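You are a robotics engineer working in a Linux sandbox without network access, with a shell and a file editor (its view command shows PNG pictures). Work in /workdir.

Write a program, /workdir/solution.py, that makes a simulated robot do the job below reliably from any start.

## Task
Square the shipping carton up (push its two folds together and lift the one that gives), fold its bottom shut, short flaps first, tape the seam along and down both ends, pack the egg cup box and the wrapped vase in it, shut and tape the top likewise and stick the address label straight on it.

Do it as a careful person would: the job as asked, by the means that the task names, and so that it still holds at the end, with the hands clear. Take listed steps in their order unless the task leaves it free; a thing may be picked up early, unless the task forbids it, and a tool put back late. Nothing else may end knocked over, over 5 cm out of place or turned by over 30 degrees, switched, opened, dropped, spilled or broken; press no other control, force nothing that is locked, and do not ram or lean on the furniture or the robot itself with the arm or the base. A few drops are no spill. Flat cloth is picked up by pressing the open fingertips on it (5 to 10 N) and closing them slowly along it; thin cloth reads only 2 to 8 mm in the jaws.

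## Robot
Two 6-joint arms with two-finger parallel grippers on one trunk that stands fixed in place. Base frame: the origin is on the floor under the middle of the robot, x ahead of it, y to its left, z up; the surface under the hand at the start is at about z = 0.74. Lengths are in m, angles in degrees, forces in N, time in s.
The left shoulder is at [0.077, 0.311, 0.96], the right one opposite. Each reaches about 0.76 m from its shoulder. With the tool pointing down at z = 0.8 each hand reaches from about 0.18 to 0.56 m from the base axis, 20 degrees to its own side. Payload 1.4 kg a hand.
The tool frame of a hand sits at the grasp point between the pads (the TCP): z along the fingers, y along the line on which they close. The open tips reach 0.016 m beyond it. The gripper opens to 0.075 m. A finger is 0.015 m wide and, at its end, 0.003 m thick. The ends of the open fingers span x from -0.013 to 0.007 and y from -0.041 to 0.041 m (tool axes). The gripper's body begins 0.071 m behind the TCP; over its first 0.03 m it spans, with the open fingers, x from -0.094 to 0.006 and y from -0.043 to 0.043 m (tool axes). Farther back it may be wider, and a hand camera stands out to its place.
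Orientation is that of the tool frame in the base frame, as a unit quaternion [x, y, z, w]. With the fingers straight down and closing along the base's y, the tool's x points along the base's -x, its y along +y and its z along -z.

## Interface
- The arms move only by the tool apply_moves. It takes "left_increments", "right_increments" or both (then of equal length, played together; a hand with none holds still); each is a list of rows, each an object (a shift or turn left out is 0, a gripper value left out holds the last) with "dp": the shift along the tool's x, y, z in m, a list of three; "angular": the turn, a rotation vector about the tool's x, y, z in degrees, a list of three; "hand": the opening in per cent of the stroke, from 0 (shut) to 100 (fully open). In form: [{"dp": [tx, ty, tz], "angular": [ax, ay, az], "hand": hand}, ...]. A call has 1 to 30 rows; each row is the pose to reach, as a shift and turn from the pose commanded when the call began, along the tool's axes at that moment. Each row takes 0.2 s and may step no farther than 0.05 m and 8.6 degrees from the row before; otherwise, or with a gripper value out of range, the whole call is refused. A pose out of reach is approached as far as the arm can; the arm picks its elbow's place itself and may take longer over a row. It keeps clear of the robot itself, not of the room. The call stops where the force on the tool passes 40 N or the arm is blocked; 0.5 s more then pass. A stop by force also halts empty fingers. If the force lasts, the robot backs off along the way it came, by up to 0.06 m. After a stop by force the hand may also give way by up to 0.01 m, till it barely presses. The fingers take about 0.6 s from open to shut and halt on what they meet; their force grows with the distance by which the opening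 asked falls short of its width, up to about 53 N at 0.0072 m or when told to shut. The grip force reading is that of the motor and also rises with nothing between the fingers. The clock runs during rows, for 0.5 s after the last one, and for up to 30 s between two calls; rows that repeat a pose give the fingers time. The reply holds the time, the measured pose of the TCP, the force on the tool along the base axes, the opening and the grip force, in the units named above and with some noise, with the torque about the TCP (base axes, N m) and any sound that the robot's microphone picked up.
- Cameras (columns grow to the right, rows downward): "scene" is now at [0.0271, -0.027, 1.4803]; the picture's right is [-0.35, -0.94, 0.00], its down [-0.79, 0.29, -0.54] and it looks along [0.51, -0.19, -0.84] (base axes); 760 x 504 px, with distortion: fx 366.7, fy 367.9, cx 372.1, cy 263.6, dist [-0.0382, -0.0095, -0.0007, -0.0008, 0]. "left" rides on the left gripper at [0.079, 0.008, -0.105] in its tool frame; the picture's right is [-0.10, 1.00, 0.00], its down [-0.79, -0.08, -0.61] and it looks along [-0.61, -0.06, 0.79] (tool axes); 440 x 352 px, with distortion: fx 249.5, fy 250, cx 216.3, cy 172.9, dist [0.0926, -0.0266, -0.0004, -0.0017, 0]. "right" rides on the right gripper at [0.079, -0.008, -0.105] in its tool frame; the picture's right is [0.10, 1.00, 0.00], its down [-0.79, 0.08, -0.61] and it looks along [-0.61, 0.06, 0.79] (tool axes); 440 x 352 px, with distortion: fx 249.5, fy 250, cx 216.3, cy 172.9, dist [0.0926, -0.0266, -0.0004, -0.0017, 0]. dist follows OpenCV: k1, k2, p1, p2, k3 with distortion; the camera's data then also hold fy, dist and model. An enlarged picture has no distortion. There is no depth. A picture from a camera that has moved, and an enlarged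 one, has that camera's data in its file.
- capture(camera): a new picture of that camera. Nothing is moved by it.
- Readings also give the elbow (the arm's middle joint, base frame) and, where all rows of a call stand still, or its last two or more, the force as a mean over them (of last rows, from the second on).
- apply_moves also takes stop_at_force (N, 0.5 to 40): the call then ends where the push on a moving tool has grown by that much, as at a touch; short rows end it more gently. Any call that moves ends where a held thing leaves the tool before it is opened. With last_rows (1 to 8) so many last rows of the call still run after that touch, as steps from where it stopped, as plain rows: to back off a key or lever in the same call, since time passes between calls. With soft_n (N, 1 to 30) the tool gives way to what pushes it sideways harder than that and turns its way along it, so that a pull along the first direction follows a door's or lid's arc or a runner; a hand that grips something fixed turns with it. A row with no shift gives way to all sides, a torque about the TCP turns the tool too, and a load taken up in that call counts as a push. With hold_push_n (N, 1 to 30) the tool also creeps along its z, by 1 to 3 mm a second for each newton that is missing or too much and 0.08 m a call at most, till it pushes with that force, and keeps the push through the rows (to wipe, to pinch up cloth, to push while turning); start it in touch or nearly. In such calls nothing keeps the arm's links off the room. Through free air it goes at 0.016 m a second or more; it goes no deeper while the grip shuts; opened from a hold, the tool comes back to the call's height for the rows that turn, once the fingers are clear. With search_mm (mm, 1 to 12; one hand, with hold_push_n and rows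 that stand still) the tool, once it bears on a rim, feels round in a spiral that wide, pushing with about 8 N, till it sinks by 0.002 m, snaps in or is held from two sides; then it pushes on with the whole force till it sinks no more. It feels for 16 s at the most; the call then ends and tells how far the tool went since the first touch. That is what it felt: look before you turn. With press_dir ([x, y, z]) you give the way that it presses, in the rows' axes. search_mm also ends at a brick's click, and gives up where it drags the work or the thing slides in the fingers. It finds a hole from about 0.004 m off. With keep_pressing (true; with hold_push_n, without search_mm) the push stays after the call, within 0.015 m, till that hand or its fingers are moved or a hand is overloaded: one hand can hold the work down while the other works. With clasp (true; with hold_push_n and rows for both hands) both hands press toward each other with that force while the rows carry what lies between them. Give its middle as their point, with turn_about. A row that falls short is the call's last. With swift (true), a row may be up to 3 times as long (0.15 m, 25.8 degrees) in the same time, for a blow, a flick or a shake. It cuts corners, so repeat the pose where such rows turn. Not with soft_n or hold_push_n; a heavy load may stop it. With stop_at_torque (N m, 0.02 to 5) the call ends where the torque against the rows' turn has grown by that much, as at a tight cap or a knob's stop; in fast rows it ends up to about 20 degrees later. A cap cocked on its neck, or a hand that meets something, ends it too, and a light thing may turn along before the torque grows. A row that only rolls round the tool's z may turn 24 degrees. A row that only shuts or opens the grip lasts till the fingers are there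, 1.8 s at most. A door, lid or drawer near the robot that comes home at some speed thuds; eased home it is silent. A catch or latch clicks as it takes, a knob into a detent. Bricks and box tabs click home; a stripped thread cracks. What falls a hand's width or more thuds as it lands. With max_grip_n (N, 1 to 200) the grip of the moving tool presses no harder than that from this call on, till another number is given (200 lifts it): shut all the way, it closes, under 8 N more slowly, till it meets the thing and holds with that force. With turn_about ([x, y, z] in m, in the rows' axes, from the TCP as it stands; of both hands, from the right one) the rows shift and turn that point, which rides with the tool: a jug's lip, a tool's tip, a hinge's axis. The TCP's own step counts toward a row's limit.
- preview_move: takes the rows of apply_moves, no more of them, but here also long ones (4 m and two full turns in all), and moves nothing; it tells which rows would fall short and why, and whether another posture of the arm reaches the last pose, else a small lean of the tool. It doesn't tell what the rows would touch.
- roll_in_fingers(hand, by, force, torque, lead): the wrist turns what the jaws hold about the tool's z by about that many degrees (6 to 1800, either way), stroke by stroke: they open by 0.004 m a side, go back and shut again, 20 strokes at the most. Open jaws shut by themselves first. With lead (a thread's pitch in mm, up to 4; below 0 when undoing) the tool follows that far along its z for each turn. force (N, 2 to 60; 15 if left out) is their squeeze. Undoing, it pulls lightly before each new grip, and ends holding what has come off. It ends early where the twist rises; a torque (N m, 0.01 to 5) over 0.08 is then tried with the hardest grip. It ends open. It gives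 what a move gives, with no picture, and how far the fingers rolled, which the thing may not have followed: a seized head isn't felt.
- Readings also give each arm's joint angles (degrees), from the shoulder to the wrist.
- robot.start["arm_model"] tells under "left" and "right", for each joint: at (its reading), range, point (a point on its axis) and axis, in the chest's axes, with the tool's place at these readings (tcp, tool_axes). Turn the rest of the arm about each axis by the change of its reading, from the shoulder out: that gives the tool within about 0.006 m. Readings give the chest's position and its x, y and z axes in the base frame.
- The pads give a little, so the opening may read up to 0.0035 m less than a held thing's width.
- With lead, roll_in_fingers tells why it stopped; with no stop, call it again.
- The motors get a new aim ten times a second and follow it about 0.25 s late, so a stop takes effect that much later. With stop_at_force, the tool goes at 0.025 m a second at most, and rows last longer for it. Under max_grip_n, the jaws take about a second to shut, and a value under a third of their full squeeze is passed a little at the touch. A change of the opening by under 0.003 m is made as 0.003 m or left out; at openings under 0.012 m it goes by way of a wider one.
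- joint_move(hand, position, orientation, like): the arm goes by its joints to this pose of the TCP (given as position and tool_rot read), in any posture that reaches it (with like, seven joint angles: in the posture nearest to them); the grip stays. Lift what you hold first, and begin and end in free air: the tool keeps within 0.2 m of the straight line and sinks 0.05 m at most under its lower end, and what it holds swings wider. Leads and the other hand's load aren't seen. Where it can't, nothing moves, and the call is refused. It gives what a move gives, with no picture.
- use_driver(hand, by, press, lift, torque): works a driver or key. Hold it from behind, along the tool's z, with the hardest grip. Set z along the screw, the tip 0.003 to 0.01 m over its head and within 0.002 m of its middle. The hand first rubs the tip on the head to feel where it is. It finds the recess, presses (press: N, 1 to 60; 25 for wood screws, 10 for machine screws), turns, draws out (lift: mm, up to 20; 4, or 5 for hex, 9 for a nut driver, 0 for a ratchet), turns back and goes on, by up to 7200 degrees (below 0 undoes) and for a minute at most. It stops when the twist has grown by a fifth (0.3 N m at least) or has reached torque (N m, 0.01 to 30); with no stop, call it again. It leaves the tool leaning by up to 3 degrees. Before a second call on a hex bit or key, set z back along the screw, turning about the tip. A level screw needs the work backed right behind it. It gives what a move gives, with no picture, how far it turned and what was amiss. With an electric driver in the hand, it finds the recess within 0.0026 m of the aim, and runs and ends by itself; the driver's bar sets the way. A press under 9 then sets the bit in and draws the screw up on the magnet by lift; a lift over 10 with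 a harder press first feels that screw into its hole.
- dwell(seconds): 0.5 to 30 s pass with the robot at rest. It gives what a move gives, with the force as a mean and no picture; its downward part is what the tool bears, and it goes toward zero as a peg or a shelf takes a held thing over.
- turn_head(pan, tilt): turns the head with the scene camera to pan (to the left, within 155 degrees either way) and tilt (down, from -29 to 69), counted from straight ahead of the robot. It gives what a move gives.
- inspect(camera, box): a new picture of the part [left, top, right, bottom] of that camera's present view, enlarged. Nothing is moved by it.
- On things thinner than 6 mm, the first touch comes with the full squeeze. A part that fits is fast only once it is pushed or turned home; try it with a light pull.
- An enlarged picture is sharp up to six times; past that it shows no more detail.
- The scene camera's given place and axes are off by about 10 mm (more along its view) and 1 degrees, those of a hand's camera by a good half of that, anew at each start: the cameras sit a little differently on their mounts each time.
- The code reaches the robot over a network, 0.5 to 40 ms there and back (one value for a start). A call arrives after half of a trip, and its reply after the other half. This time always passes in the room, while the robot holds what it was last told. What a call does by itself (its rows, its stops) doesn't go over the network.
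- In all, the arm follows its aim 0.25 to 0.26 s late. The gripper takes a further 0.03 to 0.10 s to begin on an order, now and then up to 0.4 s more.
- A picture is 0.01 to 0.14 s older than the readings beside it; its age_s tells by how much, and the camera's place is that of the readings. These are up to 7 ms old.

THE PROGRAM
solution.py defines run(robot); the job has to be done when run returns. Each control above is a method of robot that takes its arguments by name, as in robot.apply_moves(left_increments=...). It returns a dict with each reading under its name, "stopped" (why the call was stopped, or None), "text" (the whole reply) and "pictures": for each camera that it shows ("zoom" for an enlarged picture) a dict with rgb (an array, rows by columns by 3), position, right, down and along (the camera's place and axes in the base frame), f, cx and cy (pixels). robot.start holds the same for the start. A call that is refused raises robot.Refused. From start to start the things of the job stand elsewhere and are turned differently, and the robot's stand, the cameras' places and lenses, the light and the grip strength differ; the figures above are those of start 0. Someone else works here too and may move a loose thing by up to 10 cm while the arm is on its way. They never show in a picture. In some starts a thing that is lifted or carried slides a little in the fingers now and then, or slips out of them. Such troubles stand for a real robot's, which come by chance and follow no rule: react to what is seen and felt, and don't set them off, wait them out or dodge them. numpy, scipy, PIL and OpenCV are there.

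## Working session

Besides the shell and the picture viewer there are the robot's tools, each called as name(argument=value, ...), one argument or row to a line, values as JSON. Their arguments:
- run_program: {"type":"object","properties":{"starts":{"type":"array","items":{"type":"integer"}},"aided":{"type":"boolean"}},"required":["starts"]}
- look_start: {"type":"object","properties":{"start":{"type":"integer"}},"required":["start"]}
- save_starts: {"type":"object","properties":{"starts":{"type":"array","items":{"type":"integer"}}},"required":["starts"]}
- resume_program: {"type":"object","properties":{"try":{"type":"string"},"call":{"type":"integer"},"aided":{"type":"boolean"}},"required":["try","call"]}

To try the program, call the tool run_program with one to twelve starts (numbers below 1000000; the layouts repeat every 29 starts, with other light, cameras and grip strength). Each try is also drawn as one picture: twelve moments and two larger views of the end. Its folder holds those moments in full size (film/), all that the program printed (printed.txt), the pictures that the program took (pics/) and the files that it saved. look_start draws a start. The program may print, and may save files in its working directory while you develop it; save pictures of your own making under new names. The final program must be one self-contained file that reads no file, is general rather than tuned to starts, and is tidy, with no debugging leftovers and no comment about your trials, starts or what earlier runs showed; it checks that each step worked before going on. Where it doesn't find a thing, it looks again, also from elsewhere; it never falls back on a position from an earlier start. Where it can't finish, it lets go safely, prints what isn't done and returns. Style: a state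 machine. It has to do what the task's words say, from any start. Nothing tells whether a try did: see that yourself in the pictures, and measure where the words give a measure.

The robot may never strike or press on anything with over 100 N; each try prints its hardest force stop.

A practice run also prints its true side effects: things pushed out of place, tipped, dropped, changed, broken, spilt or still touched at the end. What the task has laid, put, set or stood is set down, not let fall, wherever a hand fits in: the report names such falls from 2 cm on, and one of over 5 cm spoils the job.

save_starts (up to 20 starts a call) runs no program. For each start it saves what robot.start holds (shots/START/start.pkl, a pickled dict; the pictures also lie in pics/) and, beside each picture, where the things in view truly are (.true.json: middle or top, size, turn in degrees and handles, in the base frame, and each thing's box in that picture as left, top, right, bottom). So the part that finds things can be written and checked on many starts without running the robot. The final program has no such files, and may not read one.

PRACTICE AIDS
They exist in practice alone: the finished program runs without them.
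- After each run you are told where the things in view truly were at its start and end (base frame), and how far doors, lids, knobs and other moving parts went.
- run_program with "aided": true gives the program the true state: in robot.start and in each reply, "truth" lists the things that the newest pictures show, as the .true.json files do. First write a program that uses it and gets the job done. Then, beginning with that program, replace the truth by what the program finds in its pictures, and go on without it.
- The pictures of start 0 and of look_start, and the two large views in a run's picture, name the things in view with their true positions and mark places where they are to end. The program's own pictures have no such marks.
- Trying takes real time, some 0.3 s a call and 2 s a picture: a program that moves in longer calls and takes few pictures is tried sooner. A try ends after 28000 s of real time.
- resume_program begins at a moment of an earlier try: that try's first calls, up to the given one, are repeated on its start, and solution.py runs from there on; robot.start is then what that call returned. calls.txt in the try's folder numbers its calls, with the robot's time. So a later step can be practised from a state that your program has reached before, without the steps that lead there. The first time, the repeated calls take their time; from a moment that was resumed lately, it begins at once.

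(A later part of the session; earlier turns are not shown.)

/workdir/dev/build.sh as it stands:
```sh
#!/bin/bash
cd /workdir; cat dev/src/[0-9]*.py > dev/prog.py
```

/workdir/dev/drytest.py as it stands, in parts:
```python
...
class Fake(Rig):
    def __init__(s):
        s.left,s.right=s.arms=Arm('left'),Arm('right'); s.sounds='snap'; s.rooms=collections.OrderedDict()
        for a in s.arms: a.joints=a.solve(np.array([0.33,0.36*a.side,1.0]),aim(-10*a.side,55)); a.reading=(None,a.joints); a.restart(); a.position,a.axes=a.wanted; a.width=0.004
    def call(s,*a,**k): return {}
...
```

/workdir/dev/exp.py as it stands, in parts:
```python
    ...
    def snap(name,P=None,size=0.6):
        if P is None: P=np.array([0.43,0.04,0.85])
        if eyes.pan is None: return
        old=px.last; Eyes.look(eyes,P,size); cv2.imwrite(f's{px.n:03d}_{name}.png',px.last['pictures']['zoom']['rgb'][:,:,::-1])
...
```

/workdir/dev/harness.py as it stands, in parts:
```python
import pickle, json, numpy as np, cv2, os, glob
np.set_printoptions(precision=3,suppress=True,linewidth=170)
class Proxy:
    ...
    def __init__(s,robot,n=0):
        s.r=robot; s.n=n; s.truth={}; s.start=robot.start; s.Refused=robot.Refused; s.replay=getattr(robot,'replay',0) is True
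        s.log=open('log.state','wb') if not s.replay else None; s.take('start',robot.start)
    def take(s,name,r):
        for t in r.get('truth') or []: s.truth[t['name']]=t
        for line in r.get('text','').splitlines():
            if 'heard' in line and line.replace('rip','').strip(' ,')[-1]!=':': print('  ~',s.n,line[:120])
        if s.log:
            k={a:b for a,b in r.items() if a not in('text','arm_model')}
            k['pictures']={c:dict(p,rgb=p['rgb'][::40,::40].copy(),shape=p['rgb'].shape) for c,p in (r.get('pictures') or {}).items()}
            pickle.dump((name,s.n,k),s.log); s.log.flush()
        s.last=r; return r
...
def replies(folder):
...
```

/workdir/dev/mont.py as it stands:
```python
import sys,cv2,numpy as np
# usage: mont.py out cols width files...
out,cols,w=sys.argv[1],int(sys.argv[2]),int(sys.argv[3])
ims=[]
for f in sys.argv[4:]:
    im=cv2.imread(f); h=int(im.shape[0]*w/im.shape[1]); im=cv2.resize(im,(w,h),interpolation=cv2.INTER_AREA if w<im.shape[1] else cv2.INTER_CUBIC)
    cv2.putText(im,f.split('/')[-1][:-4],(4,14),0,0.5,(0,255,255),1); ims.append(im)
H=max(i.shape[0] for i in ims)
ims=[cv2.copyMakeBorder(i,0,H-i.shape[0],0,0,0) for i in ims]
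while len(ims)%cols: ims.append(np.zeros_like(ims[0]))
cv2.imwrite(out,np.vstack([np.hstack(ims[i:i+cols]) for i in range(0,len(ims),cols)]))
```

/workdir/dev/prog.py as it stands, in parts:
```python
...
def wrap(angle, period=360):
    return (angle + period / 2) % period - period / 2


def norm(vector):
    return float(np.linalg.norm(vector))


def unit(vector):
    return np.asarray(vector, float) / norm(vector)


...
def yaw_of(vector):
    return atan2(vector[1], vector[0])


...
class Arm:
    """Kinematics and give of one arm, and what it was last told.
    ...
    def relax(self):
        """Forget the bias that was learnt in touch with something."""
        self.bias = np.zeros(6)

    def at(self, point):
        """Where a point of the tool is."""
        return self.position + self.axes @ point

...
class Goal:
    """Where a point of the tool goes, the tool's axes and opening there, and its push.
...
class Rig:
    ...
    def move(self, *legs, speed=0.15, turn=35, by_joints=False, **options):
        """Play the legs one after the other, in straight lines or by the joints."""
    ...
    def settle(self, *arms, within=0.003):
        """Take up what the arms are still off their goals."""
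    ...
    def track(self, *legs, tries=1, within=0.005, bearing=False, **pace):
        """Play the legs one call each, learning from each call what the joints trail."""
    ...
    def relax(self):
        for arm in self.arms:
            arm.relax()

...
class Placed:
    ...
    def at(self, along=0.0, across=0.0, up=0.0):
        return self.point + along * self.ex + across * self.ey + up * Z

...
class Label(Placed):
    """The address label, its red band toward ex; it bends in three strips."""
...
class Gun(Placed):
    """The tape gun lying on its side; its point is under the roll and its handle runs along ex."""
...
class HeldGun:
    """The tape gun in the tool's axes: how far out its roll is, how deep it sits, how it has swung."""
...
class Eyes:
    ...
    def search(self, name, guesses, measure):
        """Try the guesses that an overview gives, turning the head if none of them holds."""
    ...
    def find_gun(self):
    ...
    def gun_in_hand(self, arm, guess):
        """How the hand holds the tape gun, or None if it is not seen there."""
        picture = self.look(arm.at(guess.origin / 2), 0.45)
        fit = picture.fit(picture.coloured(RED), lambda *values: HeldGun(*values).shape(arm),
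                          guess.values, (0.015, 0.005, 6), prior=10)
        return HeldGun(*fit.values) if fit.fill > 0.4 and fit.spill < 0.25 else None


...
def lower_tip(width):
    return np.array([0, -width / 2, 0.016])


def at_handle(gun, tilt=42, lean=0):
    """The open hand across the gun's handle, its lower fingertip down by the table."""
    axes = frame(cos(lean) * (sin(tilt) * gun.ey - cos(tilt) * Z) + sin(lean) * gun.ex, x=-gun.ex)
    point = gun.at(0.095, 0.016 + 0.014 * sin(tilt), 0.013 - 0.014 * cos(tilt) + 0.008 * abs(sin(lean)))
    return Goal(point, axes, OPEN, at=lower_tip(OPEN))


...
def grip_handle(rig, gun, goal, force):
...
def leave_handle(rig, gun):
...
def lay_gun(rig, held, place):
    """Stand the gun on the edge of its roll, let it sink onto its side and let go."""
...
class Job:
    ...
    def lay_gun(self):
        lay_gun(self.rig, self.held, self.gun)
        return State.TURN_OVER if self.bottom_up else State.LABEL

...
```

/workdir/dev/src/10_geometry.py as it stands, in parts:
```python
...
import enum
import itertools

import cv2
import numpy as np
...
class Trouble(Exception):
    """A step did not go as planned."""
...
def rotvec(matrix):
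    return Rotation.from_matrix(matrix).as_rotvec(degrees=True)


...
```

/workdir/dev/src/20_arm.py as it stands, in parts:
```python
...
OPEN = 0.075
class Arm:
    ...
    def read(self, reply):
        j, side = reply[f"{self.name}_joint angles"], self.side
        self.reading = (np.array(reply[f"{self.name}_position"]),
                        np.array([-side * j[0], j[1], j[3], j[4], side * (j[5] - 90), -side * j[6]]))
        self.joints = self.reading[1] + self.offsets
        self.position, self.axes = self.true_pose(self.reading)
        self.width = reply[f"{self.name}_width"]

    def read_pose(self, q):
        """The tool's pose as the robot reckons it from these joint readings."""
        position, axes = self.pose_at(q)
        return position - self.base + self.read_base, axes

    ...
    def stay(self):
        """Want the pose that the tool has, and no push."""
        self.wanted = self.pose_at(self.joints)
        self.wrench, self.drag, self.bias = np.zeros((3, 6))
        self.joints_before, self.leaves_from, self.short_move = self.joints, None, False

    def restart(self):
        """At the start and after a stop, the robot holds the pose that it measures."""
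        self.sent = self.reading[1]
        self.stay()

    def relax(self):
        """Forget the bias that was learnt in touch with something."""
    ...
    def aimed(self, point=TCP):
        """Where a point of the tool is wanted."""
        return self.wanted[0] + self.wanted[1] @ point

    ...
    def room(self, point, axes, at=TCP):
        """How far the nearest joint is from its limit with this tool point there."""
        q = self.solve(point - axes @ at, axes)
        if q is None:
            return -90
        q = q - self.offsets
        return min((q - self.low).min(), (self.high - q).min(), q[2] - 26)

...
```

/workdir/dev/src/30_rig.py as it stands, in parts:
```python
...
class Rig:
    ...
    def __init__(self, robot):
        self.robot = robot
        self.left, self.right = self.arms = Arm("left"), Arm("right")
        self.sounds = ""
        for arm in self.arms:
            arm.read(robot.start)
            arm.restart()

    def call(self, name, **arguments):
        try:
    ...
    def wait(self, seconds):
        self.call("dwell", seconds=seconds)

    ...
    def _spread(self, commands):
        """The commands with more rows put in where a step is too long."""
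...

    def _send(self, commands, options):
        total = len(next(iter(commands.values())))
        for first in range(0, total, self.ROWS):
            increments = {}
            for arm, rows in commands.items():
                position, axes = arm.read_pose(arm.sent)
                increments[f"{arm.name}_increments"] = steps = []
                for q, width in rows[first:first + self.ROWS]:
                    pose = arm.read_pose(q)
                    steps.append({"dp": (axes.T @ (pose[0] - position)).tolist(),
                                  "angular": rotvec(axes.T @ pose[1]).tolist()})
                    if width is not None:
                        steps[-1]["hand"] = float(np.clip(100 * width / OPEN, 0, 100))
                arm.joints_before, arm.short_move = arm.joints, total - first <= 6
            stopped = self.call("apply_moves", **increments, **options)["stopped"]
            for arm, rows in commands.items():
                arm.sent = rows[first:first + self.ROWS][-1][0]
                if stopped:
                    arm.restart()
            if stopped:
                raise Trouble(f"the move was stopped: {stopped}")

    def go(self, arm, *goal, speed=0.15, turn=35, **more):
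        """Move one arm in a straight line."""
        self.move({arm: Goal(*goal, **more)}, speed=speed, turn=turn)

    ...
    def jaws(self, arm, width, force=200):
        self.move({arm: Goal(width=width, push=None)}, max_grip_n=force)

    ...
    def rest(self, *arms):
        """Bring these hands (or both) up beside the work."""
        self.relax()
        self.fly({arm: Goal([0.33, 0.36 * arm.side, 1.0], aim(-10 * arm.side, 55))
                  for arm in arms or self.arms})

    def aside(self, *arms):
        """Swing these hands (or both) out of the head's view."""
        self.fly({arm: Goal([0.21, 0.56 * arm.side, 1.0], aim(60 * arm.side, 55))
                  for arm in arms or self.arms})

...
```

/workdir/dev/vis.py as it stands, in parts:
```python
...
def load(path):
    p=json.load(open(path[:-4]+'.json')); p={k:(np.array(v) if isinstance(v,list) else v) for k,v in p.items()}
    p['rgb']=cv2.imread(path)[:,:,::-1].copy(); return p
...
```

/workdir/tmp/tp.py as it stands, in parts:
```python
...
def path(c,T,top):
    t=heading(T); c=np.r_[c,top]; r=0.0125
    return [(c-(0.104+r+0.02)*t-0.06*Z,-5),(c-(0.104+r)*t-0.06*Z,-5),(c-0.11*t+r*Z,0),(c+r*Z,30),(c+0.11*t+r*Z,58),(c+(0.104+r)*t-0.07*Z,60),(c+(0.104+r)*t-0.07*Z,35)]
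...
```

View /workdir/runs/097_start0/film.png

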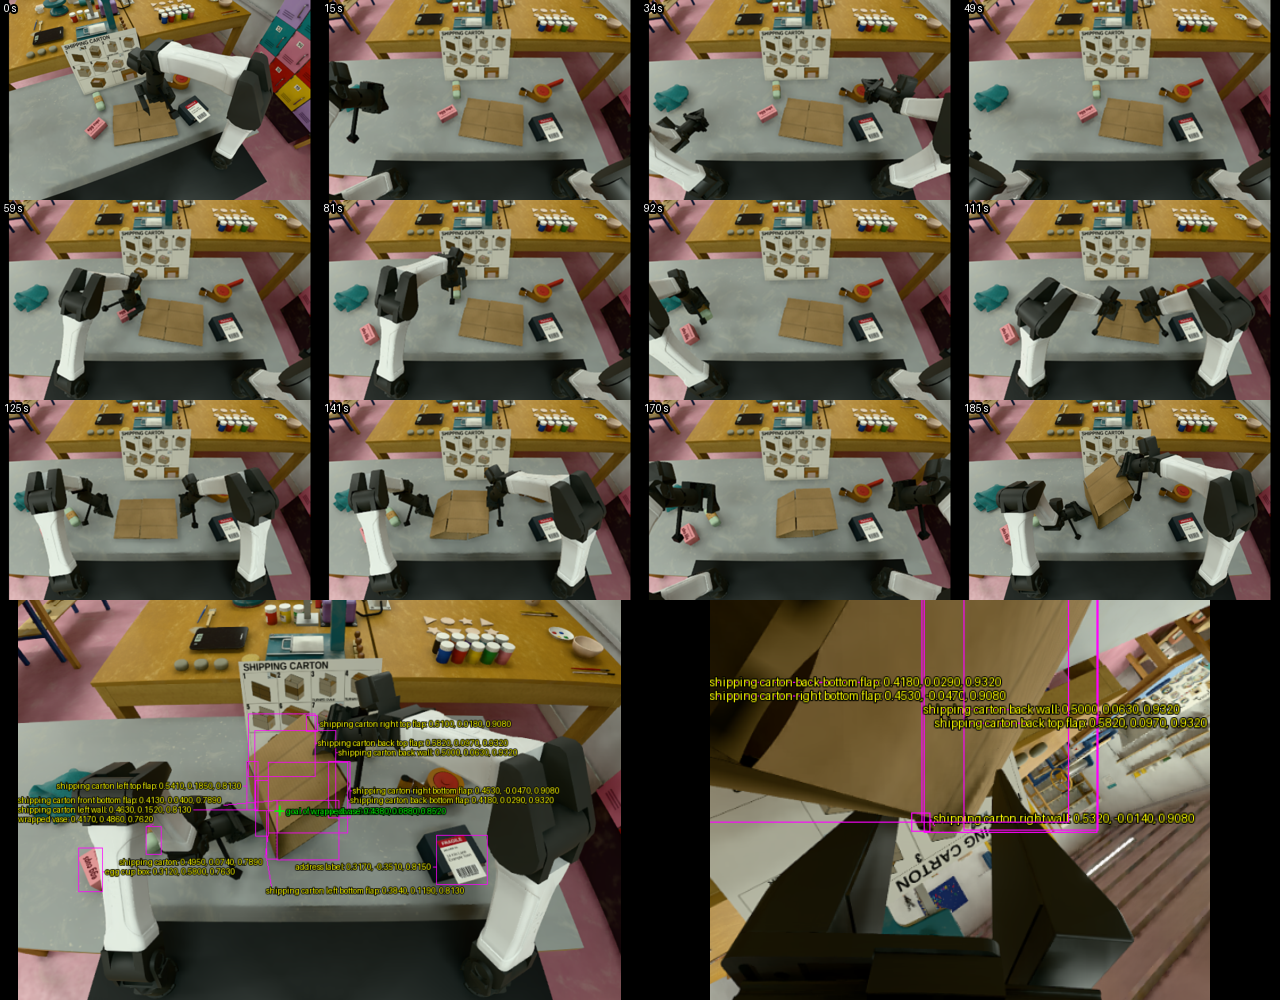

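```bash
cd /workdir; sed -n '/== STAND/,$p' runs/097_start15/trace.txt | cut -c1-170 | awk 'NR<125' | grep -v "fold_short_flaps:14[0-9][0-9] .*xx" | awk '!/fold_(short|long)_flaps/ || NR%4==0'; cd runs/097_start15; ls s[0-9]*.png; python3 ../../dev/mont.py ../../tmp/c.png 3 500 s*STAND* s*FOLD* s*TAKE*
```

```text
== STAND_UP 179
180 stand_up:1420 | r [0.284,-0.062,0.944] d[22,-21,-3] r5 F[0,1,1] w43.4
181 stand_up:1422 | r [0.299,-0.039,0.886] d[18,-26,-16] r7 F[1,0,1] w43.4
182 stand_up:1423 | r [0.305,-0.028,0.908] d[24,-15,6] r5 F[0,-1,0] w43.4
183 stand_up:1423 | r [0.304,-0.026,0.909] d[24,-14,7] r5 F[0,0,-1] w43.4
184 stand_up:1423 | r [0.303,-0.029,0.902] d[22,-17,0] r5 F[1,1,-2] w43.4
185 stand_up:1424 | r [0.325,0.013,0.882] d[-4,1,-7] r2 F[-1,-1,2] w43.4
186 stand_up:1425 | r [0.328,0.014,0.887] d[0,1,-2] r1 F[0,0,-1] w43.4
187 stand_up:1426 | r [0.332,0.018,0.906] d[3,6,17] r4 F[0,0,0] w2.8
188 stand_up:1429 | r [0.506,-0.016,0.99] d[15,2,23] r7 F[-3,-2,3] w2.9
189 stand_up:1432 | r [0.493,-0.02,0.971] d[2,-2,7] r1 F[4,1,4] w2.9
190 stand_up:1433 | r [0.494,-0.02,0.97] d[3,-2,5] r2 F[2,0,1] w37.9
191 stand_up:1434 | r [0.495,-0.069,1.015] d[4,-2,1] r1 F[-1,-1,0] w37.9
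192 stand_up:1435 | r [0.326,-0.356,1.001] d[-4,4,1] r1 F[0,-1,0] w37.9
== FOLD_SHORT 194
195 find_box ([0.421, -0.007], -90) skew -1 flaps [1.0, -2.0, 4.0, -4.0] err [-2.0, -0.0] -1.0 lw=88 front [0.352, -0.007, 0.864] -89/90
199 fold_short_flaps:1464 | l [0.413,0.13,0.978] d[-1,3,2] r0 F[-2,-1,-1] w0.0 | r [0.423,-0.14,0.98] d[2,1,3] r1 F[1,0,0] w0.0
203 fold_short_flaps:1466 | l [0.418,0.085,0.961] d[1,4,-2] r1 F[-1,5,0] w0.0 | r [0.425,-0.096,0.963] d[0,-1,1] r0 F[-3,-4,1] w0.0
207 fold_short_flaps:1466 | l [0.418,0.048,0.933] d[0,-2,-2] r0 F[-1,3,3] w0.0 | r [0.425,-0.064,0.935] d[0,0,0] r0 F[-1,-4,3] w0.0
211 fold_short_flaps:1466 | l [0.418,0.058,0.889] d[0,-1,-2] r0 F[0,-2,4] w0.0 | r [0.424,-0.072,0.888] d[-2,1,-2] r0 F[-1,2,3] w0.0
216 fold_short_flaps:1474 | l [0.316,0.372,1.01] d[-14,12,10] r9 F[1,0,1] w0.0 | r [0.332,-0.358,1.001] d[2,2,1] r1 F[0,1,2] w0.0
== FOLD_LONG 218
219 find_box ([0.418, -0.025], -89) skew -2 flaps [92.0, 92.0, 0.0, -3.0] err [-2.0, -0.0] -0.7 lb=91 lw=88 rb=88 front [0.348, -0.025, 0.864] -88/90
220 swivel:1486 | l [0.476,0.025,1.085] d[-13,19,46] r9 F[-3,1,-1] w52.8
221 swivel:1487 | l [0.482,0.015,1.03] d[-7,9,-9] r1 F[-2,1,-2] w52.8
222 swivel:1487 | l [0.47,0.019,0.992] d[-19,13,-47] r10 F[-2,1,-1] w52.8
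223 swivel:1487 | l [0.47,0.017,0.992] d[-20,11,-47] r10 F[0,1,-1] w52.8
224 swivel:1488 | l [0.498,-0.0,0.983] d[8,-6,14] r1 F[2,-1,1] w52.8
225 swivel:1489 | l [0.494,0.003,0.957] d[5,-3,-12] r2 F[2,0,0] w52.8
226 swivel:1489 | l [0.492,0.004,0.982] d[2,-2,13] r1 F[2,-1,1] w52.8
227 swivel:1489 | l [0.492,0.005,0.977] d[3,-1,8] r1 F[2,-1,1] w52.8
228 swivel:1490 | l [0.492,0.005,0.975] d[3,-1,6] r1 F[0,0,0] w3.0
229 swivel:1492 | l [0.442,0.099,0.976] d[8,-7,7] r1 F[2,0,0] w3.0
230 swivel:1493 | l [0.439,0.104,0.975] d[5,-2,6] r1 F[2,0,0] w3.0
231 swivel:1493 | l [0.438,0.105,0.975] d[4,-2,6] r1 F[2,-1,2] w3.0
232 swivel:1493 | l [0.437,0.105,0.975] d[3,-2,6] r1 F[2,-1,3] w3.0
233 swivel:1494 | l [0.432,0.105,0.97] d[-2,-1,1] r1 F[0,-1,0] w44.6
234 swivel:1495 | l [0.429,0.106,1.038] d[-5,0,-1] r1 F[0,0,-2] w44.6
235 swivel:1496 | l [0.32,0.375,1.012] d[-10,15,12] r10 F[1,0,1] w44.6
236 find_box ([0.419, 0.028], -34) skew -3 flaps [93.0, 93.0, -2.0, -1.0] err [-2.0, 1.0] -0.9 lb=91 lw=87 rb=88 front [0.379, -0.032, 0.864] -33/90
237 fold_long_flaps:1507 | l [0.471,0.144,1.064] d[-13,19,42] r9 F[-2,0,-2] w0.0 | r [0.352,-0.068,1.018] d[-2,2,-4] r2 F[0,-1,-1] w0.0
241 fold_long_flaps:1509 | l [0.474,0.127,0.98] d[0,2,3] r0 F[-1,-1,1] w0.0 | r [0.348,-0.06,0.975] d[-1,0,-2] r0 F[0,-2,-1] w0.0
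245 fold_long_flaps:1511 | l [0.456,0.079,0.967] d[5,4,0] r2 F[5,6,2] w0.0 | r [0.387,-0.021,0.966] d[-1,-1,-1] r1 F[-4,-6,1] w0.0
249 fold_long_flaps:1511 | l [0.441,0.058,0.954] d[2,1,1] r0 F[6,6,4] w0.0 | r [0.398,-0.003,0.951] d[-2,-1,-2] r1 F[-5,-6,4] w0.0
253 fold_long_flaps:1511 | l [0.421,0.044,0.924] d[-12,-6,0] r4 F[1,-1,7] w0.0 | r [0.404,0.006,0.925] d[-1,0,1] r0 F[-1,1,6] w0.0
258 fold_long_flaps:1518 | l [0.316,0.373,1.013] d[-14,13,13] r10 F[0,0,2] w0.0 | r [0.33,-0.36,0.999] d[0,0,-1] r1 F[0,1,-3] w0.0
== TAKE_GUN 260
261 find_box ([0.419, 0.028], -33) skew -3 flaps [92.0, 91.0, 53.0, 55.0] err [-1.0, 1.0] -0.7 bb=53 fb=53 lb=91 lw=87 rb=88 front [0.379, -0.032, 0.864] -33/90
262 take_gun:1975 | r [0.212,-0.557,0.994] d[2,3,-6] r1 F[-1,1,-2] w0.0
264 find_gun ([0.538, -0.381], -79) err [-9.0, 5.0] -0.8
265 take_gun:1977 | r [0.331,-0.361,1.002] d[1,-1,2] r1 F[1,-1,1] w0.0
266 grip_handle:1586 | r [0.511,-0.482,0.824] d[-1,1,-3] r1 F[-2,1,0] w74.5
267 grip_handle:1587 | r [0.549,-0.474,0.762] d[-2,1,0] r1 F[-2,1,1] w74.5
268 grip_handle:1589 | r [0.561,-0.474,0.748] d[2,-1,1] r0 F[-2,1,0] w74.5
269 grip_handle:1589 | r [0.574,-0.471,0.746] d[3,0,3] r1 F[-2,1,1] w74.5
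270 grip_handle:1589 | r [0.573,-0.471,0.745] d[2,0,2] r0 F[-2,0,0] w74.5
271 grip_handle:1589 | r [0.58,-0.468,0.741] d[-1,1,-1] r0 F[-3,1,1] w74.5
272 grip_handle:1590 | r [0.583,-0.468,0.739] d[2,1,-3] r1 F[0,-1,6] w41.8
273 grip_handle:1592 | r [0.588,-0.467,0.766] d[2,1,-3] r1 F[2,0,5] w38.4
274 lift_gun:1627 | r [0.562,-0.471,0.828] d[1,2,-11] r1 F[3,-2,-5] w38.4
275 lift_gun:1628 | r [0.518,-0.48,0.908] d[1,2,-11] r1 F[2,-2,-6] w38.4
276 lift_gun:1629 | r [0.501,-0.25,1.042] d[1,0,-8] r2 F[1,0,-5] w38.4
277 recover:1883 | l [0.301,0.391,1.019] d[-15,16,8] r9 F[1,0,2] w0.0
278 recover:1883 | r [0.502,-0.25,1.043] d[0,0,1] r1 F[0,0,-4] w38.4
279 recover:1883 | l [0.279,0.396,1.048] d[-17,18,5] r11 F[1,-1,-2] w0.0
280 recover:1883 | r [0.481,-0.27,1.058] d[3,0,5] r1 F[3,-1,-3] w38.4
281 recover:1883 | l [0.319,0.374,1.009] d[-11,14,9] r10 F[0,0,1] w0.0 | r [0.334,-0.358,1.0] d[4,2,0] r1 F[0,0,-5] w38.3
== TAKE_GUN 283
284 find_box ([0.419, 0.028], -34) skew -3 flaps [92.0, 91.0, 53.0, 55.0] err [-0.0, 1.0] -0.8 bb=53 fb=53 lb=91 lw=87 rb=88 front [0.379, -0.032, 0.864] -33/90
285 take_gun:1975 | r [0.209,-0.561,0.995] d[-1,-1,-5] r1 F[0,1,-5] w21.8
296 recover:1883 | l [0.305,0.391,1.016] d[-14,17,9] r9 F[1,0,1] w0.0
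297 recover:1883 | r [0.209,-0.561,0.995] d[0,1,0] r0 F[0,-1,-3] w21.8
298 recover:1883 | l [0.283,0.394,1.045] d[-15,16,6] r11 F[1,-1,-1] w0.0
299 recover:1883 | r [0.202,-0.545,1.028] d[1,1,-2] r0 F[0,0,-4] w21.8
300 recover:1883 | l [0.32,0.374,1.008] d[-10,14,8] r9 F[0,0,1] w0.0 | r [0.329,-0.358,0.999] d[-1,2,-1] r0 F[2,-2,-2] w21.8
== TAKE_GUN 302
303 find_box ([0.419, 0.028], -33) skew -3 flaps [92.0, 91.0, 53.0, 55.0] err [-0.0, 1.0] -0.7 bb=53 fb=53 lb=91 lw=87 rb=88 front [0.379, -0.032, 0.864] -33/90
304 take_gun:1975 | r [0.209,-0.557,0.993] d[-1,3,-7] r1 F[-1,1,-5] w21.8
315 recover:1883 | l [0.306,0.391,1.015] d[-14,17,8] r9 F[1,0,1] w0.0
316 recover:1883 | r [0.21,-0.557,0.994] d[0,1,0] r0 F[0,0,-4] w21.8
317 recover:1883 | l [0.284,0.396,1.045] d[-16,18,6] r11 F[1,-1,-1] w0.0
318 recover:1883 | r [0.201,-0.54,1.026] d[-1,3,-3] r1 F[0,-1,-6] w21.8
319 recover:1883 | l [0.319,0.373,1.008] d[-11,13,8] r10 F[-1,0,1] w0.0 | r [0.327,-0.357,0.998] d[-3,3,-2] r1 F[1,-1,-3] w21.8
s038_SURVEY.png
s058_CLEAR.png
s081_CLEAR.png
s122_OPEN_UP.png
s148_SQUARE.png
s175_SQUARE.png
s178_SQUARE.png
s193_STAND_UP.png
s217_FOLD_SHORT.png
s259_FOLD_LONG.png
s282_TAKE_GUN.png
s301_TAKE_GUN.png
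s320_TAKE_GUN.png
```

View /workdir/tmp/c.png

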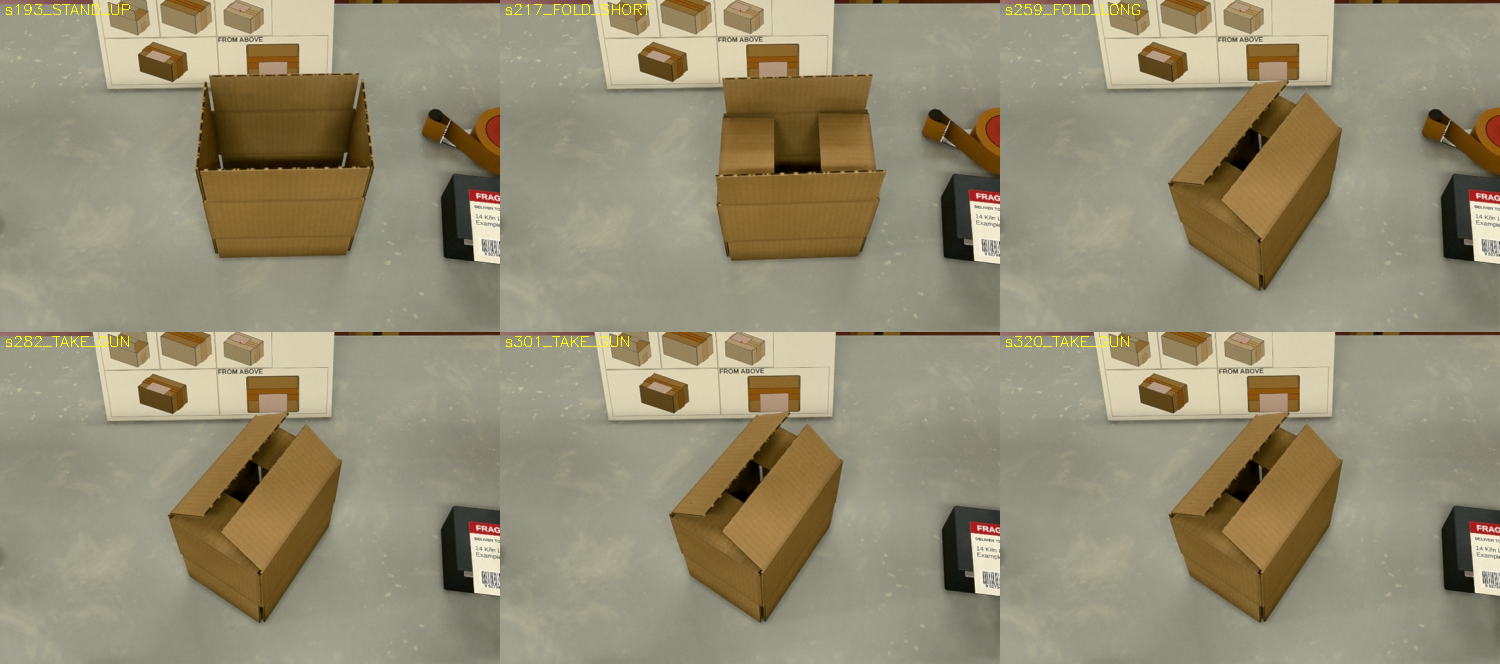

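```bash
cd /workdir; python3 - <<'E'
import re
p='dev/src/30_rig.py'; s=open(p).read()
old=s[s.index("    def _send(self"):s.index("    def go(self")]
new='''    def _send(self, commands, options):
        """Send the commands, so many rows a call.

        Empty fingers that were astride something also count as having lost it; they go on.
        """
        while any(commands.values()):
            increments = {f"{arm.name}_increments": arm.increments(rows[:self.ROWS])
                          for arm, rows in commands.items()}
            for arm, rows in commands.items():
                arm.joints_before, arm.short_move = arm.joints, len(rows) <= 6
                arm.sent = rows[:self.ROWS][-1][0]
            stopped = self.call("apply_moves", **increments, **options)["stopped"]
            if not stopped:
                commands = {arm: rows[self.ROWS:] for arm, rows in commands.items()}
                continue
            for arm in self.arms:
                arm.sent = arm.reading[1]
            lost = re.search(r"row (\\d+).*held thing left", stopped)
            if not lost or any(arm.weight for arm in commands):
                for arm in self.arms:
                    arm.stay()
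                raise Trouble(f"the move was stopped: {stopped}")
            commands = self._spread({arm: rows[int(lost[1]) - 1:] for arm, rows in commands.items()})

'''
s=s.replace(old,new)
open(p,'w').write(s)
p='dev/src/20_arm.py'; s=open(p).read()
s=s.replace('''    def restart(self):
        """At the start and after a stop, the robot holds the pose that it measures."""
        self.sent = self.reading[1]
        self.stay()

''','''    def increments(self, rows):
        """Rows of joint angles and openings in the form that the robot takes."""
        position, axes = self.read_pose(self.sent)
        steps = []
        for q, width in rows:
            pose = self.read_pose(q)
            steps.append({"dp": (axes.T @ (pose[0] - position)).tolist(),
                          "angular": rotvec(axes.T @ pose[1]).tolist()})
            if width is not None:
                steps[-1]["hand"] = float(np.clip(100 * width / OPEN, 0, 100))
        return steps

''')
open(p,'w').write(s)
p='dev/src/30_rig.py'; s=open(p).read()
s=s.replace("            arm.restart()\n\n    def call","            arm.sent = arm.reading[1]\n            arm.stay()\n\n    def call")
open(p,'w').write(s)
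p='dev/src/10_geometry.py'; s=open(p).read()
s=s.replace("import itertools\n","import itertools\nimport re\n"); open(p,'w').write(s)
p='dev/drytest.py'; s=open(p).read()
s=s.replace("a.restart()","a.sent=a.joints; a.stay()"); open(p,'w').write(s)
p='dev/harness.py'; s=open(p).read()
s=s.replace("        if s.log:\n","""        if name in('apply_moves','joint_move') and not s.replay:
            for line in r.get('text','').splitlines():
                key=re.sub(r'[-0-9.,\\[\\] ]+','#',line)
                if key not in s.seen: s.seen.add(key); print(s.n,line[:300],file=s.texts)
        if s.log:
""").replace("import pickle,","import re, pickle,").replace("s.take('start'","s.seen=set(); s.texts=open('texts.txt','w',buffering=1) if not s.replay else None; s.take('start'")
open(p,'w').write(s)
E
grep -n "restart" dev/src/*.py dev/*.py | grep -v "^dev/\(prog\|lib\|steps\)"; dev/build.sh
cat > dev/x_gun.py <<'E'
arm=rig.right
def W(tag): print(tag,round(arm.width*1000,1),round(px.last['right_grasp_force']),end='; ')
for tilt in (42,36,30):
    rig.aside(arm); gun=eyes.find_gun(); rig.rest(arm)
    g=at_handle(gun,tilt); print('\ntilt',tilt,'room',round(arm.room(g.point,g.axes,g.at)),np.round(gun.point,3),round(gun.yaw))
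    grip_handle(rig,gun,g,200); W('grip')
    start=arm.aimed(); arm.weight, arm.weight_at = 3.7, np.array([0.085, -0.018, 0.005])
    rig.go(arm, start + 0.07 * Z - 0.025 * gun.ey, speed=0.06); W('lift')
    for f in (None,None,30,200,18,200,12,200):
        if arm.width<0.03: break
        if f: rig.jaws(arm,0,f)
        rig.wait(2); W(f)
    snap('lift',arm.position,0.5)
    print(np.round(eyes.gun_in_hand(arm,HeldGun()).values,3) if arm.width<0.03 and eyes.gun_in_hand(arm,HeldGun()) else '')
    if arm.width<0.03: lay_gun(rig,HeldGun(),gun)
    else:
        rig.go(arm,start+0.005*Z,speed=0.04); arm.weight=0; leave_handle(rig,gun)
E
echo '{"snap":{},"script":"x_gun.py"}' > dev/cfg.json; ls runs/097_start15/ck*
```

```text
runs/097_start15/ck039_CLEAR_47.5.state
runs/097_start15/ck059_CLEAR_70.6.state
runs/097_start15/ck082_OPEN_UP_97.4.state
runs/097_start15/ck123_SQUARE_151.4.state
runs/097_start15/ck149_SQUARE_190.6.state
runs/097_start15/ck176_SQUARE_254.8.state
runs/097_start15/ck179_STAND_UP_256.3.state
runs/097_start15/ck194_FOLD_SHORT_280.7.state
runs/097_start15/ck218_FOLD_LONG_321.7.state
runs/097_start15/ck260_TAKE_GUN_381.9.state
runs/097_start15/ck283_TAKE_GUN_414.4.state
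runs/097_start15/ck302_TAKE_GUN_429.0.state
```

resume_program(
  try="097_start15",
  call=260,
  aided=true,
)

```text
start 15: the program ran to its end; ended at 407 s after 16 calls; force stops 0; side effects: none; picture: runs/098_start15/film.png
truly, at the start (base frame, m): shipping carton middle [0.42, -0.001, 0.742], turned -103.0 degrees; egg cup box middle [0.478, 0.163, 0.763], turned -175.0 degrees; shipping carton inside top [0.374, 0.01, 0.813], turned -103.0 degrees; wrapped vase middle [0.602, 0.184, 0.762], turned 80.0 degrees; address label middle [0.362, -0.315, 0.815], turned -98.0 degrees; shipping carton back bottom flap middle [0.302, -0.117, 0.751], turned to 0.0 degrees (shut 90.0, open 0.0); shipping carton back wall middle [0.388, -0.137, 0.751], turned to 178.0 degrees (shut 90.0, open 0.0); shipping carton front bottom flap middle [0.334, 0.02, 0.742], turned to 0.0 degrees (shut 90.0, open 0.0); shipping carton left bottom flap middle [0.344, 0.048, 0.748], turned to 0.0 degrees (shut 90.0, open 0.0); shipping carton back top flap middle [0.475, -0.157, 0.751], turned to 0.0 degrees (shut 90.0, open 0.0); shipping carton left wall middle [0.427, 0.029, 0.748], turned to 2.0 degrees (shut 90.0, open 0.0); label feeder middle [0.388, -0.319, 0.777], turned -98.0 degrees; shipping carton front top flap middle [0.507, -0.021, 0.742], turned to 0.0 degrees (shut 90.0, open 0.0); shipping carton left top flap middle [0.51, 0.01, 0.748], turned to 0.0 degrees (shut 90.0, open 0.0); red tape gun middle [0.562, -0.418, 0.769], turned 102.0 degrees
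truly, at the end (base frame, m): shipping carton middle [0.379, -0.032, 0.864], turned -33.0 degrees; egg cup box middle [0.31, 0.575, 0.763], turned -139.0 degrees; wrapped vase middle [0.419, 0.488, 0.762], turned 41.0 degrees; address label middle [0.362, -0.315, 0.815], turned -98.0 degrees; red tape gun middle [0.586, -0.433, 0.769], turned 88.0 degrees; label feeder middle [0.388, -0.319, 0.777], turned -98.0 degrees; shipping carton left wall middle [0.334, 0.082, 0.864], turned to 87.9 degrees (shut 90.0, open 0.0); shipping carton left bottom flap middle [0.364, 0.062, 0.913], turned to 91.0 degrees (shut 90.0, open 0.0); shipping carton back bottom flap middle [0.445, 0.062, 0.939], turned to 53.0 degrees (shut 90.0, open 0.0); shipping carton back wall middle [0.461, 0.086, 0.864], turned to 92.1 degrees (shut 90.0, open 0.0); shipping carton left top flap middle [0.334, 0.082, 0.779], turned to -0.0 degrees (shut 90.0, open 0.0); shipping carton front bottom flap middle [0.394, -0.008, 0.939], turned to 53.1 degrees (shut 90.0, open 0.0); shipping carton back top flap middle [0.46, 0.085, 0.775], turned to 1.2 degrees (shut 90.0, open 0.0); shipping carton right bottom flap middle [0.476, -0.008, 0.914], turned to 88.7 degrees (shut 90.0, open 0.0)
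truly, parts that move: shipping carton back bottom flap turns from 90 (shut) to 0 (open) degrees: 0 at the start, -16.2 to 90.4 on the way, 53 at the end; shipping carton back wall turns from 90 (shut) to 0 (open) degrees: 178 at the start, 45 to 178 on the way, 92.1 at the end; shipping carton front bottom flap turns from 90 (shut) to 0 (open) degrees: 0 at the start, -1.9 to 90.4 on the way, 53.1 at the end; shipping carton left bottom flap turns from 90 (shut) to 0 (open) degrees: 0 at the start, 0 to 150.3 on the way, 91 at the end; shipping carton back top flap turns from 90 (shut) to 0 (open) degrees: 0 at the start, -2.5 to 1.2 on the way, 1.2 at the end; shipping carton left wall turns from 90 (shut) to 0 (open) degrees: 2 at the start, 2 to 135.1 on the way, 87.9 at the end; shipping carton front top flap turns from 90 (shut) to 0 (open) degrees: 0 at the start, 0 to 6.8 on the way, 1.3 at the end; shipping carton left top flap turns from 90 (shut) to 0 (open) degrees: 0 at the start, 0 to 0 on the way, -0 at the end
resumed 097_start15/ck260_TAKE_GUN_381.9.state

tilt 42 room 60 [ 0.537 -0.38   0.74 ] -79
grip 38.4 59; lift 38.4 59; None 38.4 59; None 38.4 60;          ~~~~^^^^^^^^^^^^^^^^
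  File "/workdir/dev/prog.py", line 344, in move
    self._send(self._spread(commands), options)
    ~~~~~~~~~~^^^^^^^^^^^^^^^^^^^^^^^^^^^^^^^^^
  File "/workdir/dev/prog.py", line 396, in _send
    raise Trouble(f"the move was stopped: {stopped}")
prog.Trouble: the move was stopped: stopped in row 1 (right hand): the held thing left the tool; the commanded pose is now the measured one
```

```bash
cd /workdir; cat runs/098_start15/texts.txt | cut -c1-260; sed -i 's/for tilt in (42,36,30)/for tilt in (36,30,24)/; s/for f in (None,None,30,200,18,200,12,200)/for f in (None,None)/' dev/x_gun.py; python3 - <<'E'
import sys,pickle; sys.path.insert(0,'/workdir/dev')
from prog import *
a=Arm('right')
for k,(g,l) in sorted(pickle.load(open('/workdir/tmp/guns.pkl','rb')).items()):
    G=Gun(*g); out=[]
    for far in (0,0.03,0.06):
        way=unit((a.base-G.at(0.095))*(1,1,0)); H=Gun(*(G.point+far*way)[:2],G.yaw)
        out.append(next((t for t in range(10,80,2) if a.room(at_handle(H,t).point,at_handle(H,t).axes,lower_tip(OPEN))>=5),None))
    L=Label(*l); gap=min(norm((c-G.point)[:2]) for c in [L.at(0.085,b) for b in np.linspace(-.06,.06,7)])-0.055
    print(k,np.round(g,2),'r %.2f'%norm((G.at(0.095,0.026)-a.base)[:2]),'off %d'%wrap(G.yaw+90-yaw_of(G.at(0.095)-a.base)),out,'gap %.3f'%gap)
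E
```

```text
261 time_s: 384.6
261 left_position: [0.3114, 0.3773, 1.018]
261 left_tool_rot: [0.056, 0.916, -0.016, 0.398]
261 left_ft_force: [1.1, 0.0, 2.1]
261 left_wrist_torque: [-0.05, 0.02, -0.05]
261 left_width: 0.0
261 left_grasp_force: 45.1
261 left_joint angles: [-28.1, -31.3, 0.0, 127.4, 42.3, 66.0, -25.9]
261 left_elbow: [-0.043, 0.245, 1.1861]
261 right_position: [0.2056, -0.5727, 1.0082]
261 right_tool_rot: [0.466, 0.821, -0.16, 0.289]
261 right_ft_force: [-0.8, 2.1, -2.1]
261 right_wrist_torque: [0.04, -0.04, 0.04]
261 right_width: 0.0
261 right_grasp_force: 45.2
261 right_joint angles: [-63.0, -17.2, 0.0, 118.4, 40.3, 87.2, -2.9]
261 right_elbow: [0.0338, -0.2481, 1.212]
261 right joints allow a turn about the tool's z of: [120.0, -120.0]
261 chest position: [0.0002, -0.0001, 0.96]
261 chest axes: [[1.0, 0.0, 0.0], [0.0, 1.0, 0.0], [0.0, 0.0, 1.0]]
261 head pan, tilt: [-0.1, 57.1]
272 left_mean force: [0.61, 0.58, 0.74]
272 right_mean force: [1.14, -1.05, 4.61]
276 stopped in row 1 (right hand): the held thing left the tool; the commanded pose is now the measured one
0 [  0.58  -0.4  -65.72] r 0.61 off 42 [46, 34, 24] gap 0.108
2 [   0.76   -0.29 -113.63] r 0.70 off -16 [48, 38, 30] gap 0.148
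3 [  0.65  -0.36 -70.69] r 0.66 off 32 [58, 46, 36] gap 0.070
4 [  0.69  -0.26 -81.76] r 0.67 off 13 [46, 38, 30] gap 0.182
8 [   0.75   -0.28 -113.  ] r 0.68 off -16 [42, 34, 26] gap 0.085
11 [   0.64   -0.31 -117.  ] r 0.57 off -17 [14, 10, 10] gap 0.123
18 [   0.62   -0.38 -109.35] r 0.58 off -1 [20, 12, 10] gap 0.098
19 [   0.67   -0.38 -105.97] r 0.64 off 0 [34, 26, 18] gap 0.152
22 [  0.78  -0.32 -85.  ] r 0.76 off 14 [None, 76, 58] gap 0.160
26 [   0.8    -0.2  -103.99] r 0.75 off -14 [66, 54, 44] gap 0.174
```

resume_program(
  try="097_start15",
  call=260,
  aided=true,
)

```text
start 15: the program ran to its end; ended at 528 s after 90 calls; force stops 0; side effects: none; picture: runs/099_start15/film.png
truly, at the start (base frame, m): shipping carton middle [0.42, -0.001, 0.742], turned -103.0 degrees; egg cup box middle [0.478, 0.163, 0.763], turned -175.0 degrees; shipping carton inside top [0.374, 0.01, 0.813], turned -103.0 degrees; wrapped vase middle [0.602, 0.184, 0.762], turned 80.0 degrees; address label middle [0.362, -0.315, 0.815], turned -98.0 degrees; shipping carton back bottom flap middle [0.302, -0.117, 0.751], turned to 0.0 degrees (shut 90.0, open 0.0); shipping carton back wall middle [0.388, -0.137, 0.751], turned to 178.0 degrees (shut 90.0, open 0.0); shipping carton front bottom flap middle [0.334, 0.02, 0.742], turned to 0.0 degrees (shut 90.0, open 0.0); shipping carton left bottom flap middle [0.344, 0.048, 0.748], turned to 0.0 degrees (shut 90.0, open 0.0); shipping carton back top flap middle [0.475, -0.157, 0.751], turned to 0.0 degrees (shut 90.0, open 0.0); shipping carton left wall middle [0.427, 0.029, 0.748], turned to 2.0 degrees (shut 90.0, open 0.0); label feeder middle [0.388, -0.319, 0.777], turned -98.0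 degrees; shipping carton front top flap middle [0.507, -0.021, 0.742], turned to 0.0 degrees (shut 90.0, open 0.0); shipping carton left top flap middle [0.51, 0.01, 0.748], turned to 0.0 degrees (shut 90.0, open 0.0); red tape gun middle [0.562, -0.418, 0.769], turned 102.0 degrees
truly, at the end (base frame, m): shipping carton middle [0.379, -0.032, 0.864], turned -33.0 degrees; egg cup box middle [0.31, 0.575, 0.763], turned -139.0 degrees; wrapped vase middle [0.419, 0.488, 0.762], turned 41.0 degrees; address label middle [0.362, -0.315, 0.815], turned -98.0 degrees; label feeder middle [0.388, -0.319, 0.777], turned -98.0 degrees; shipping carton left wall middle [0.334, 0.082, 0.864], turned to 87.9 degrees (shut 90.0, open 0.0); shipping carton left bottom flap middle [0.364, 0.062, 0.913], turned to 91.0 degrees (shut 90.0, open 0.0); red tape gun middle [0.579, -0.426, 0.769], turned 108.0 degrees; shipping carton back bottom flap middle [0.445, 0.062, 0.939], turned to 53.0 degrees (shut 90.0, open 0.0); shipping carton back wall middle [0.461, 0.086, 0.864], turned to 92.1 degrees (shut 90.0, open 0.0); shipping carton front bottom flap middle [0.394, -0.008, 0.939], turned to 53.1 degrees (shut 90.0, open 0.0); shipping carton left top flap middle [0.334, 0.082, 0.779], turned to -0.0 degrees (shut 90.0, open 0.0); shipping carton right bottom flap middle [0.476, -0.008, 0.914], turned to 88.7 degrees (shut 90.0, open 0.0); shipping carton back top flap middle [0.46, 0.085, 0.775], turned to 1.2 degrees (shut 90.0, open 0.0); shipping carton right wall middle [0.505, -0.028, 0.864], turned to 87.9 degrees (shut 90.0, open 0.0); shipping carton front top flap middle [0.379, -0.031, 0.775], turned to 1.3 degrees (shut 90.0, open 0.0)
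truly, parts that move: shipping carton back bottom flap turns from 90 (shut) to 0 (open) degrees: 0 at the start, 0 to 53 on the way, 53 at the end; shipping carton back wall turns from 90 (shut) to 0 (open) degrees: 178 at the start, 92.1 to 178 on the way, 92.1 at the end; shipping carton front bottom flap turns from 90 (shut) to 0 (open) degrees: 0 at the start, 0 to 53.1 on the way, 53.1 at the end; shipping carton left bottom flap turns from 90 (shut) to 0 (open) degrees: 0 at the start, 0 to 91 on the way, 91 at the end; shipping carton back top flap turns from 90 (shut) to 0 (open) degrees: 0 at the start, 0 to 1.2 on the way, 1.2 at the end; shipping carton left wall turns from 90 (shut) to 0 (open) degrees: 2 at the start, 2 to 87.9 on the way, 87.9 at the end; shipping carton front top flap turns from 90 (shut) to 0 (open) degrees: 0 at the start, 0 to 1.3 on the way, 1.3 at the end; shipping carton left top flap turns from 90 (shut) to 0 (open) degrees: 0 at the start, 0 to 0 on the way, -0 at the end
resumed 097_start15/ck260_TAKE_GUN_381.9.state

tilt 36 room 52 [ 0.538 -0.38   0.74 ] -79
grip 36.8 59; lift 21.8 59; [ 0.112 -0.016  9.124]

tilt 30 room 35 [ 0.536 -0.389  0.74 ] -73
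grip 34.6 59; lift 21.8 59; [0.084 0.001 3.086]

tilt 24 room 19 [ 0.544 -0.387  0.74 ] -74
grip 21.8 59; lift 21.8 59; [0.069 0.018 9.746]
```

```bash
cd /workdir; python3 - <<'E'
import sys; sys.path.insert(0,'/workdir/dev')
from harness import *
for name,n,r in replies('runs/099_start15'):
    if name=='inspect':
        for t in r.get('truth') or []:
            if t['name']=='red tape gun' and t['centre'][2]>0.78: print(n,{k:v for k,v in t.items() if k!='name'},r['right_position'] if 'right_position' in r else '')
E
python3 dev/mont.py tmp/c.png 3 500 runs/099_start15/s*lift.png
```

```text
274 {'centre': [0.537, -0.42, 0.826], 'size': [0.307, 0.125, 0.058], 'yaw': 103.0, 'tilt': 35, 'foot_top_z': [0.76, 0.892], 'handles': [[0.572, -0.508, 0.832]]} 
275 {'centre': [0.537, -0.419, 0.826], 'size': [0.307, 0.125, 0.058], 'yaw': 103.0, 'tilt': 35, 'foot_top_z': [0.76, 0.892], 'handles': [[0.572, -0.508, 0.831]]} 
276 {'centre': [0.536, -0.419, 0.825], 'size': [0.307, 0.125, 0.058], 'yaw': 103.0, 'tilt': 35, 'foot_top_z': [0.759, 0.891], 'handles': [[0.572, -0.507, 0.831]]} 
302 {'centre': [0.538, -0.428, 0.823], 'size': [0.307, 0.125, 0.058], 'yaw': 108.0, 'tilt': 28, 'foot_top_z': [0.757, 0.888], 'handles': [[0.582, -0.513, 0.824]]} 
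303 {'centre': [0.538, -0.428, 0.823], 'size': [0.307, 0.125, 0.058], 'yaw': 108.0, 'tilt': 28, 'foot_top_z': [0.757, 0.888], 'handles': [[0.582, -0.513, 0.824]]} 
304 {'centre': [0.538, -0.428, 0.823], 'size': [0.307, 0.125, 0.058], 'yaw': 108.0, 'tilt': 28, 'foot_top_z': [0.757, 0.888], 'handles': [[0.582, -0.512, 0.824]]} 
336 {'centre': [0.543, -0.429, 0.829], 'size': [0.307, 0.125, 0.058], 'yaw': 111.0, 'tilt': 25, 'foot_top_z': [0.753, 0.905], 'handles': [[0.59, -0.51, 0.821]]} 
337 {'centre': [0.542, -0.429, 0.829], 'size': [0.307, 0.125, 0.058], 'yaw': 111.0, 'tilt': 25, 'foot_top_z': [0.753, 0.905], 'handles': [[0.59, -0.51, 0.82]]} 
338 {'centre': [0.542, -0.428, 0.829], 'size': [0.307, 0.125, 0.058], 'yaw': 111.0, 'tilt': 25, 'foot_top_z': [0.753, 0.905], 'handles': [[0.59, -0.51, 0.82]]} 
```

View /workdir/tmp/c.png

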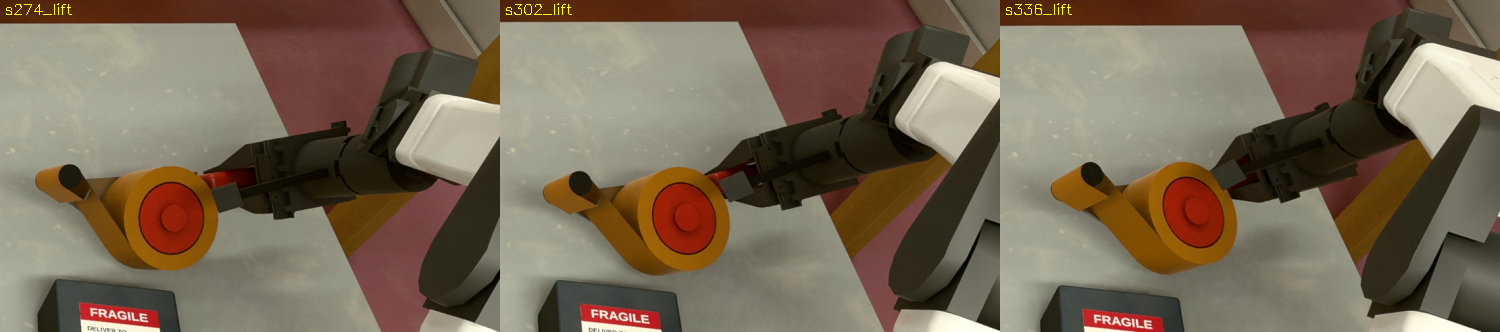

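```bash
cd /workdir; cat > dev/x_gun2.py <<'E'
arm=rig.right
def drag_gun(rig, gun, spot, shift, force):
    arm = rig.right
    start = gun.at(*spot, 0.054)
    yaw = yaw_of(start - arm.base)
    pitch = next(p for p in range(55, 10, -5) if min(arm.room(q, aim(yaw, p), TIP) for q in (start, start + shift, start + 0.05 * Z)) > 5)
    def tip(part, up=0.0, press=0.0, pull=0.0):
        return {arm: Goal(start + part * shift + up * Z, aim(yaw, pitch), 0, pull * unit(shift) - press * Z, TIP)}
    rig.fly(tip(0, 0.08)); rig.move(tip(0, 0.02)); rig.settle(arm)
    rig.move(tip(0), tip(0, 0, force), speed=0.04)
    rig.track(*[tip(part, 0, force, 0.35 * (force + 3.7)) for part in (0.5, 1, 1)], speed=0.04, bearing=True)
    rig.move(tip(1,0,force)); rig.relax()
    rig.move(tip(1), tip(1, 0.08), speed=0.08)
def G(): t=T['red tape gun']; return np.round(t['centre'][:2],3),t['yaw']
rig.aside(arm); gun=eyes.find_gun(); print(G())
for spot,far,force in (((0.045,0),0.05,5),((0.045,0),-0.05,5),((0.005,-0.03),-0.05,5),((0.005,-0.03),0.05,5),((0.005,-0.03),-0.05,3.5),((0.045,0),0.05,3.5)):
    rig.rest(arm); way=unit((arm.base-gun.point)*(1,1,0))
    drag_gun(rig,gun,spot,far*way,force); rig.rest(arm); rig.aside(arm); gun=eyes.find_gun(); print(spot,far,force,G())
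E
echo '{"snap":{},"script":"x_gun2.py"}' > dev/cfg.json
```

```text
(no output)
```

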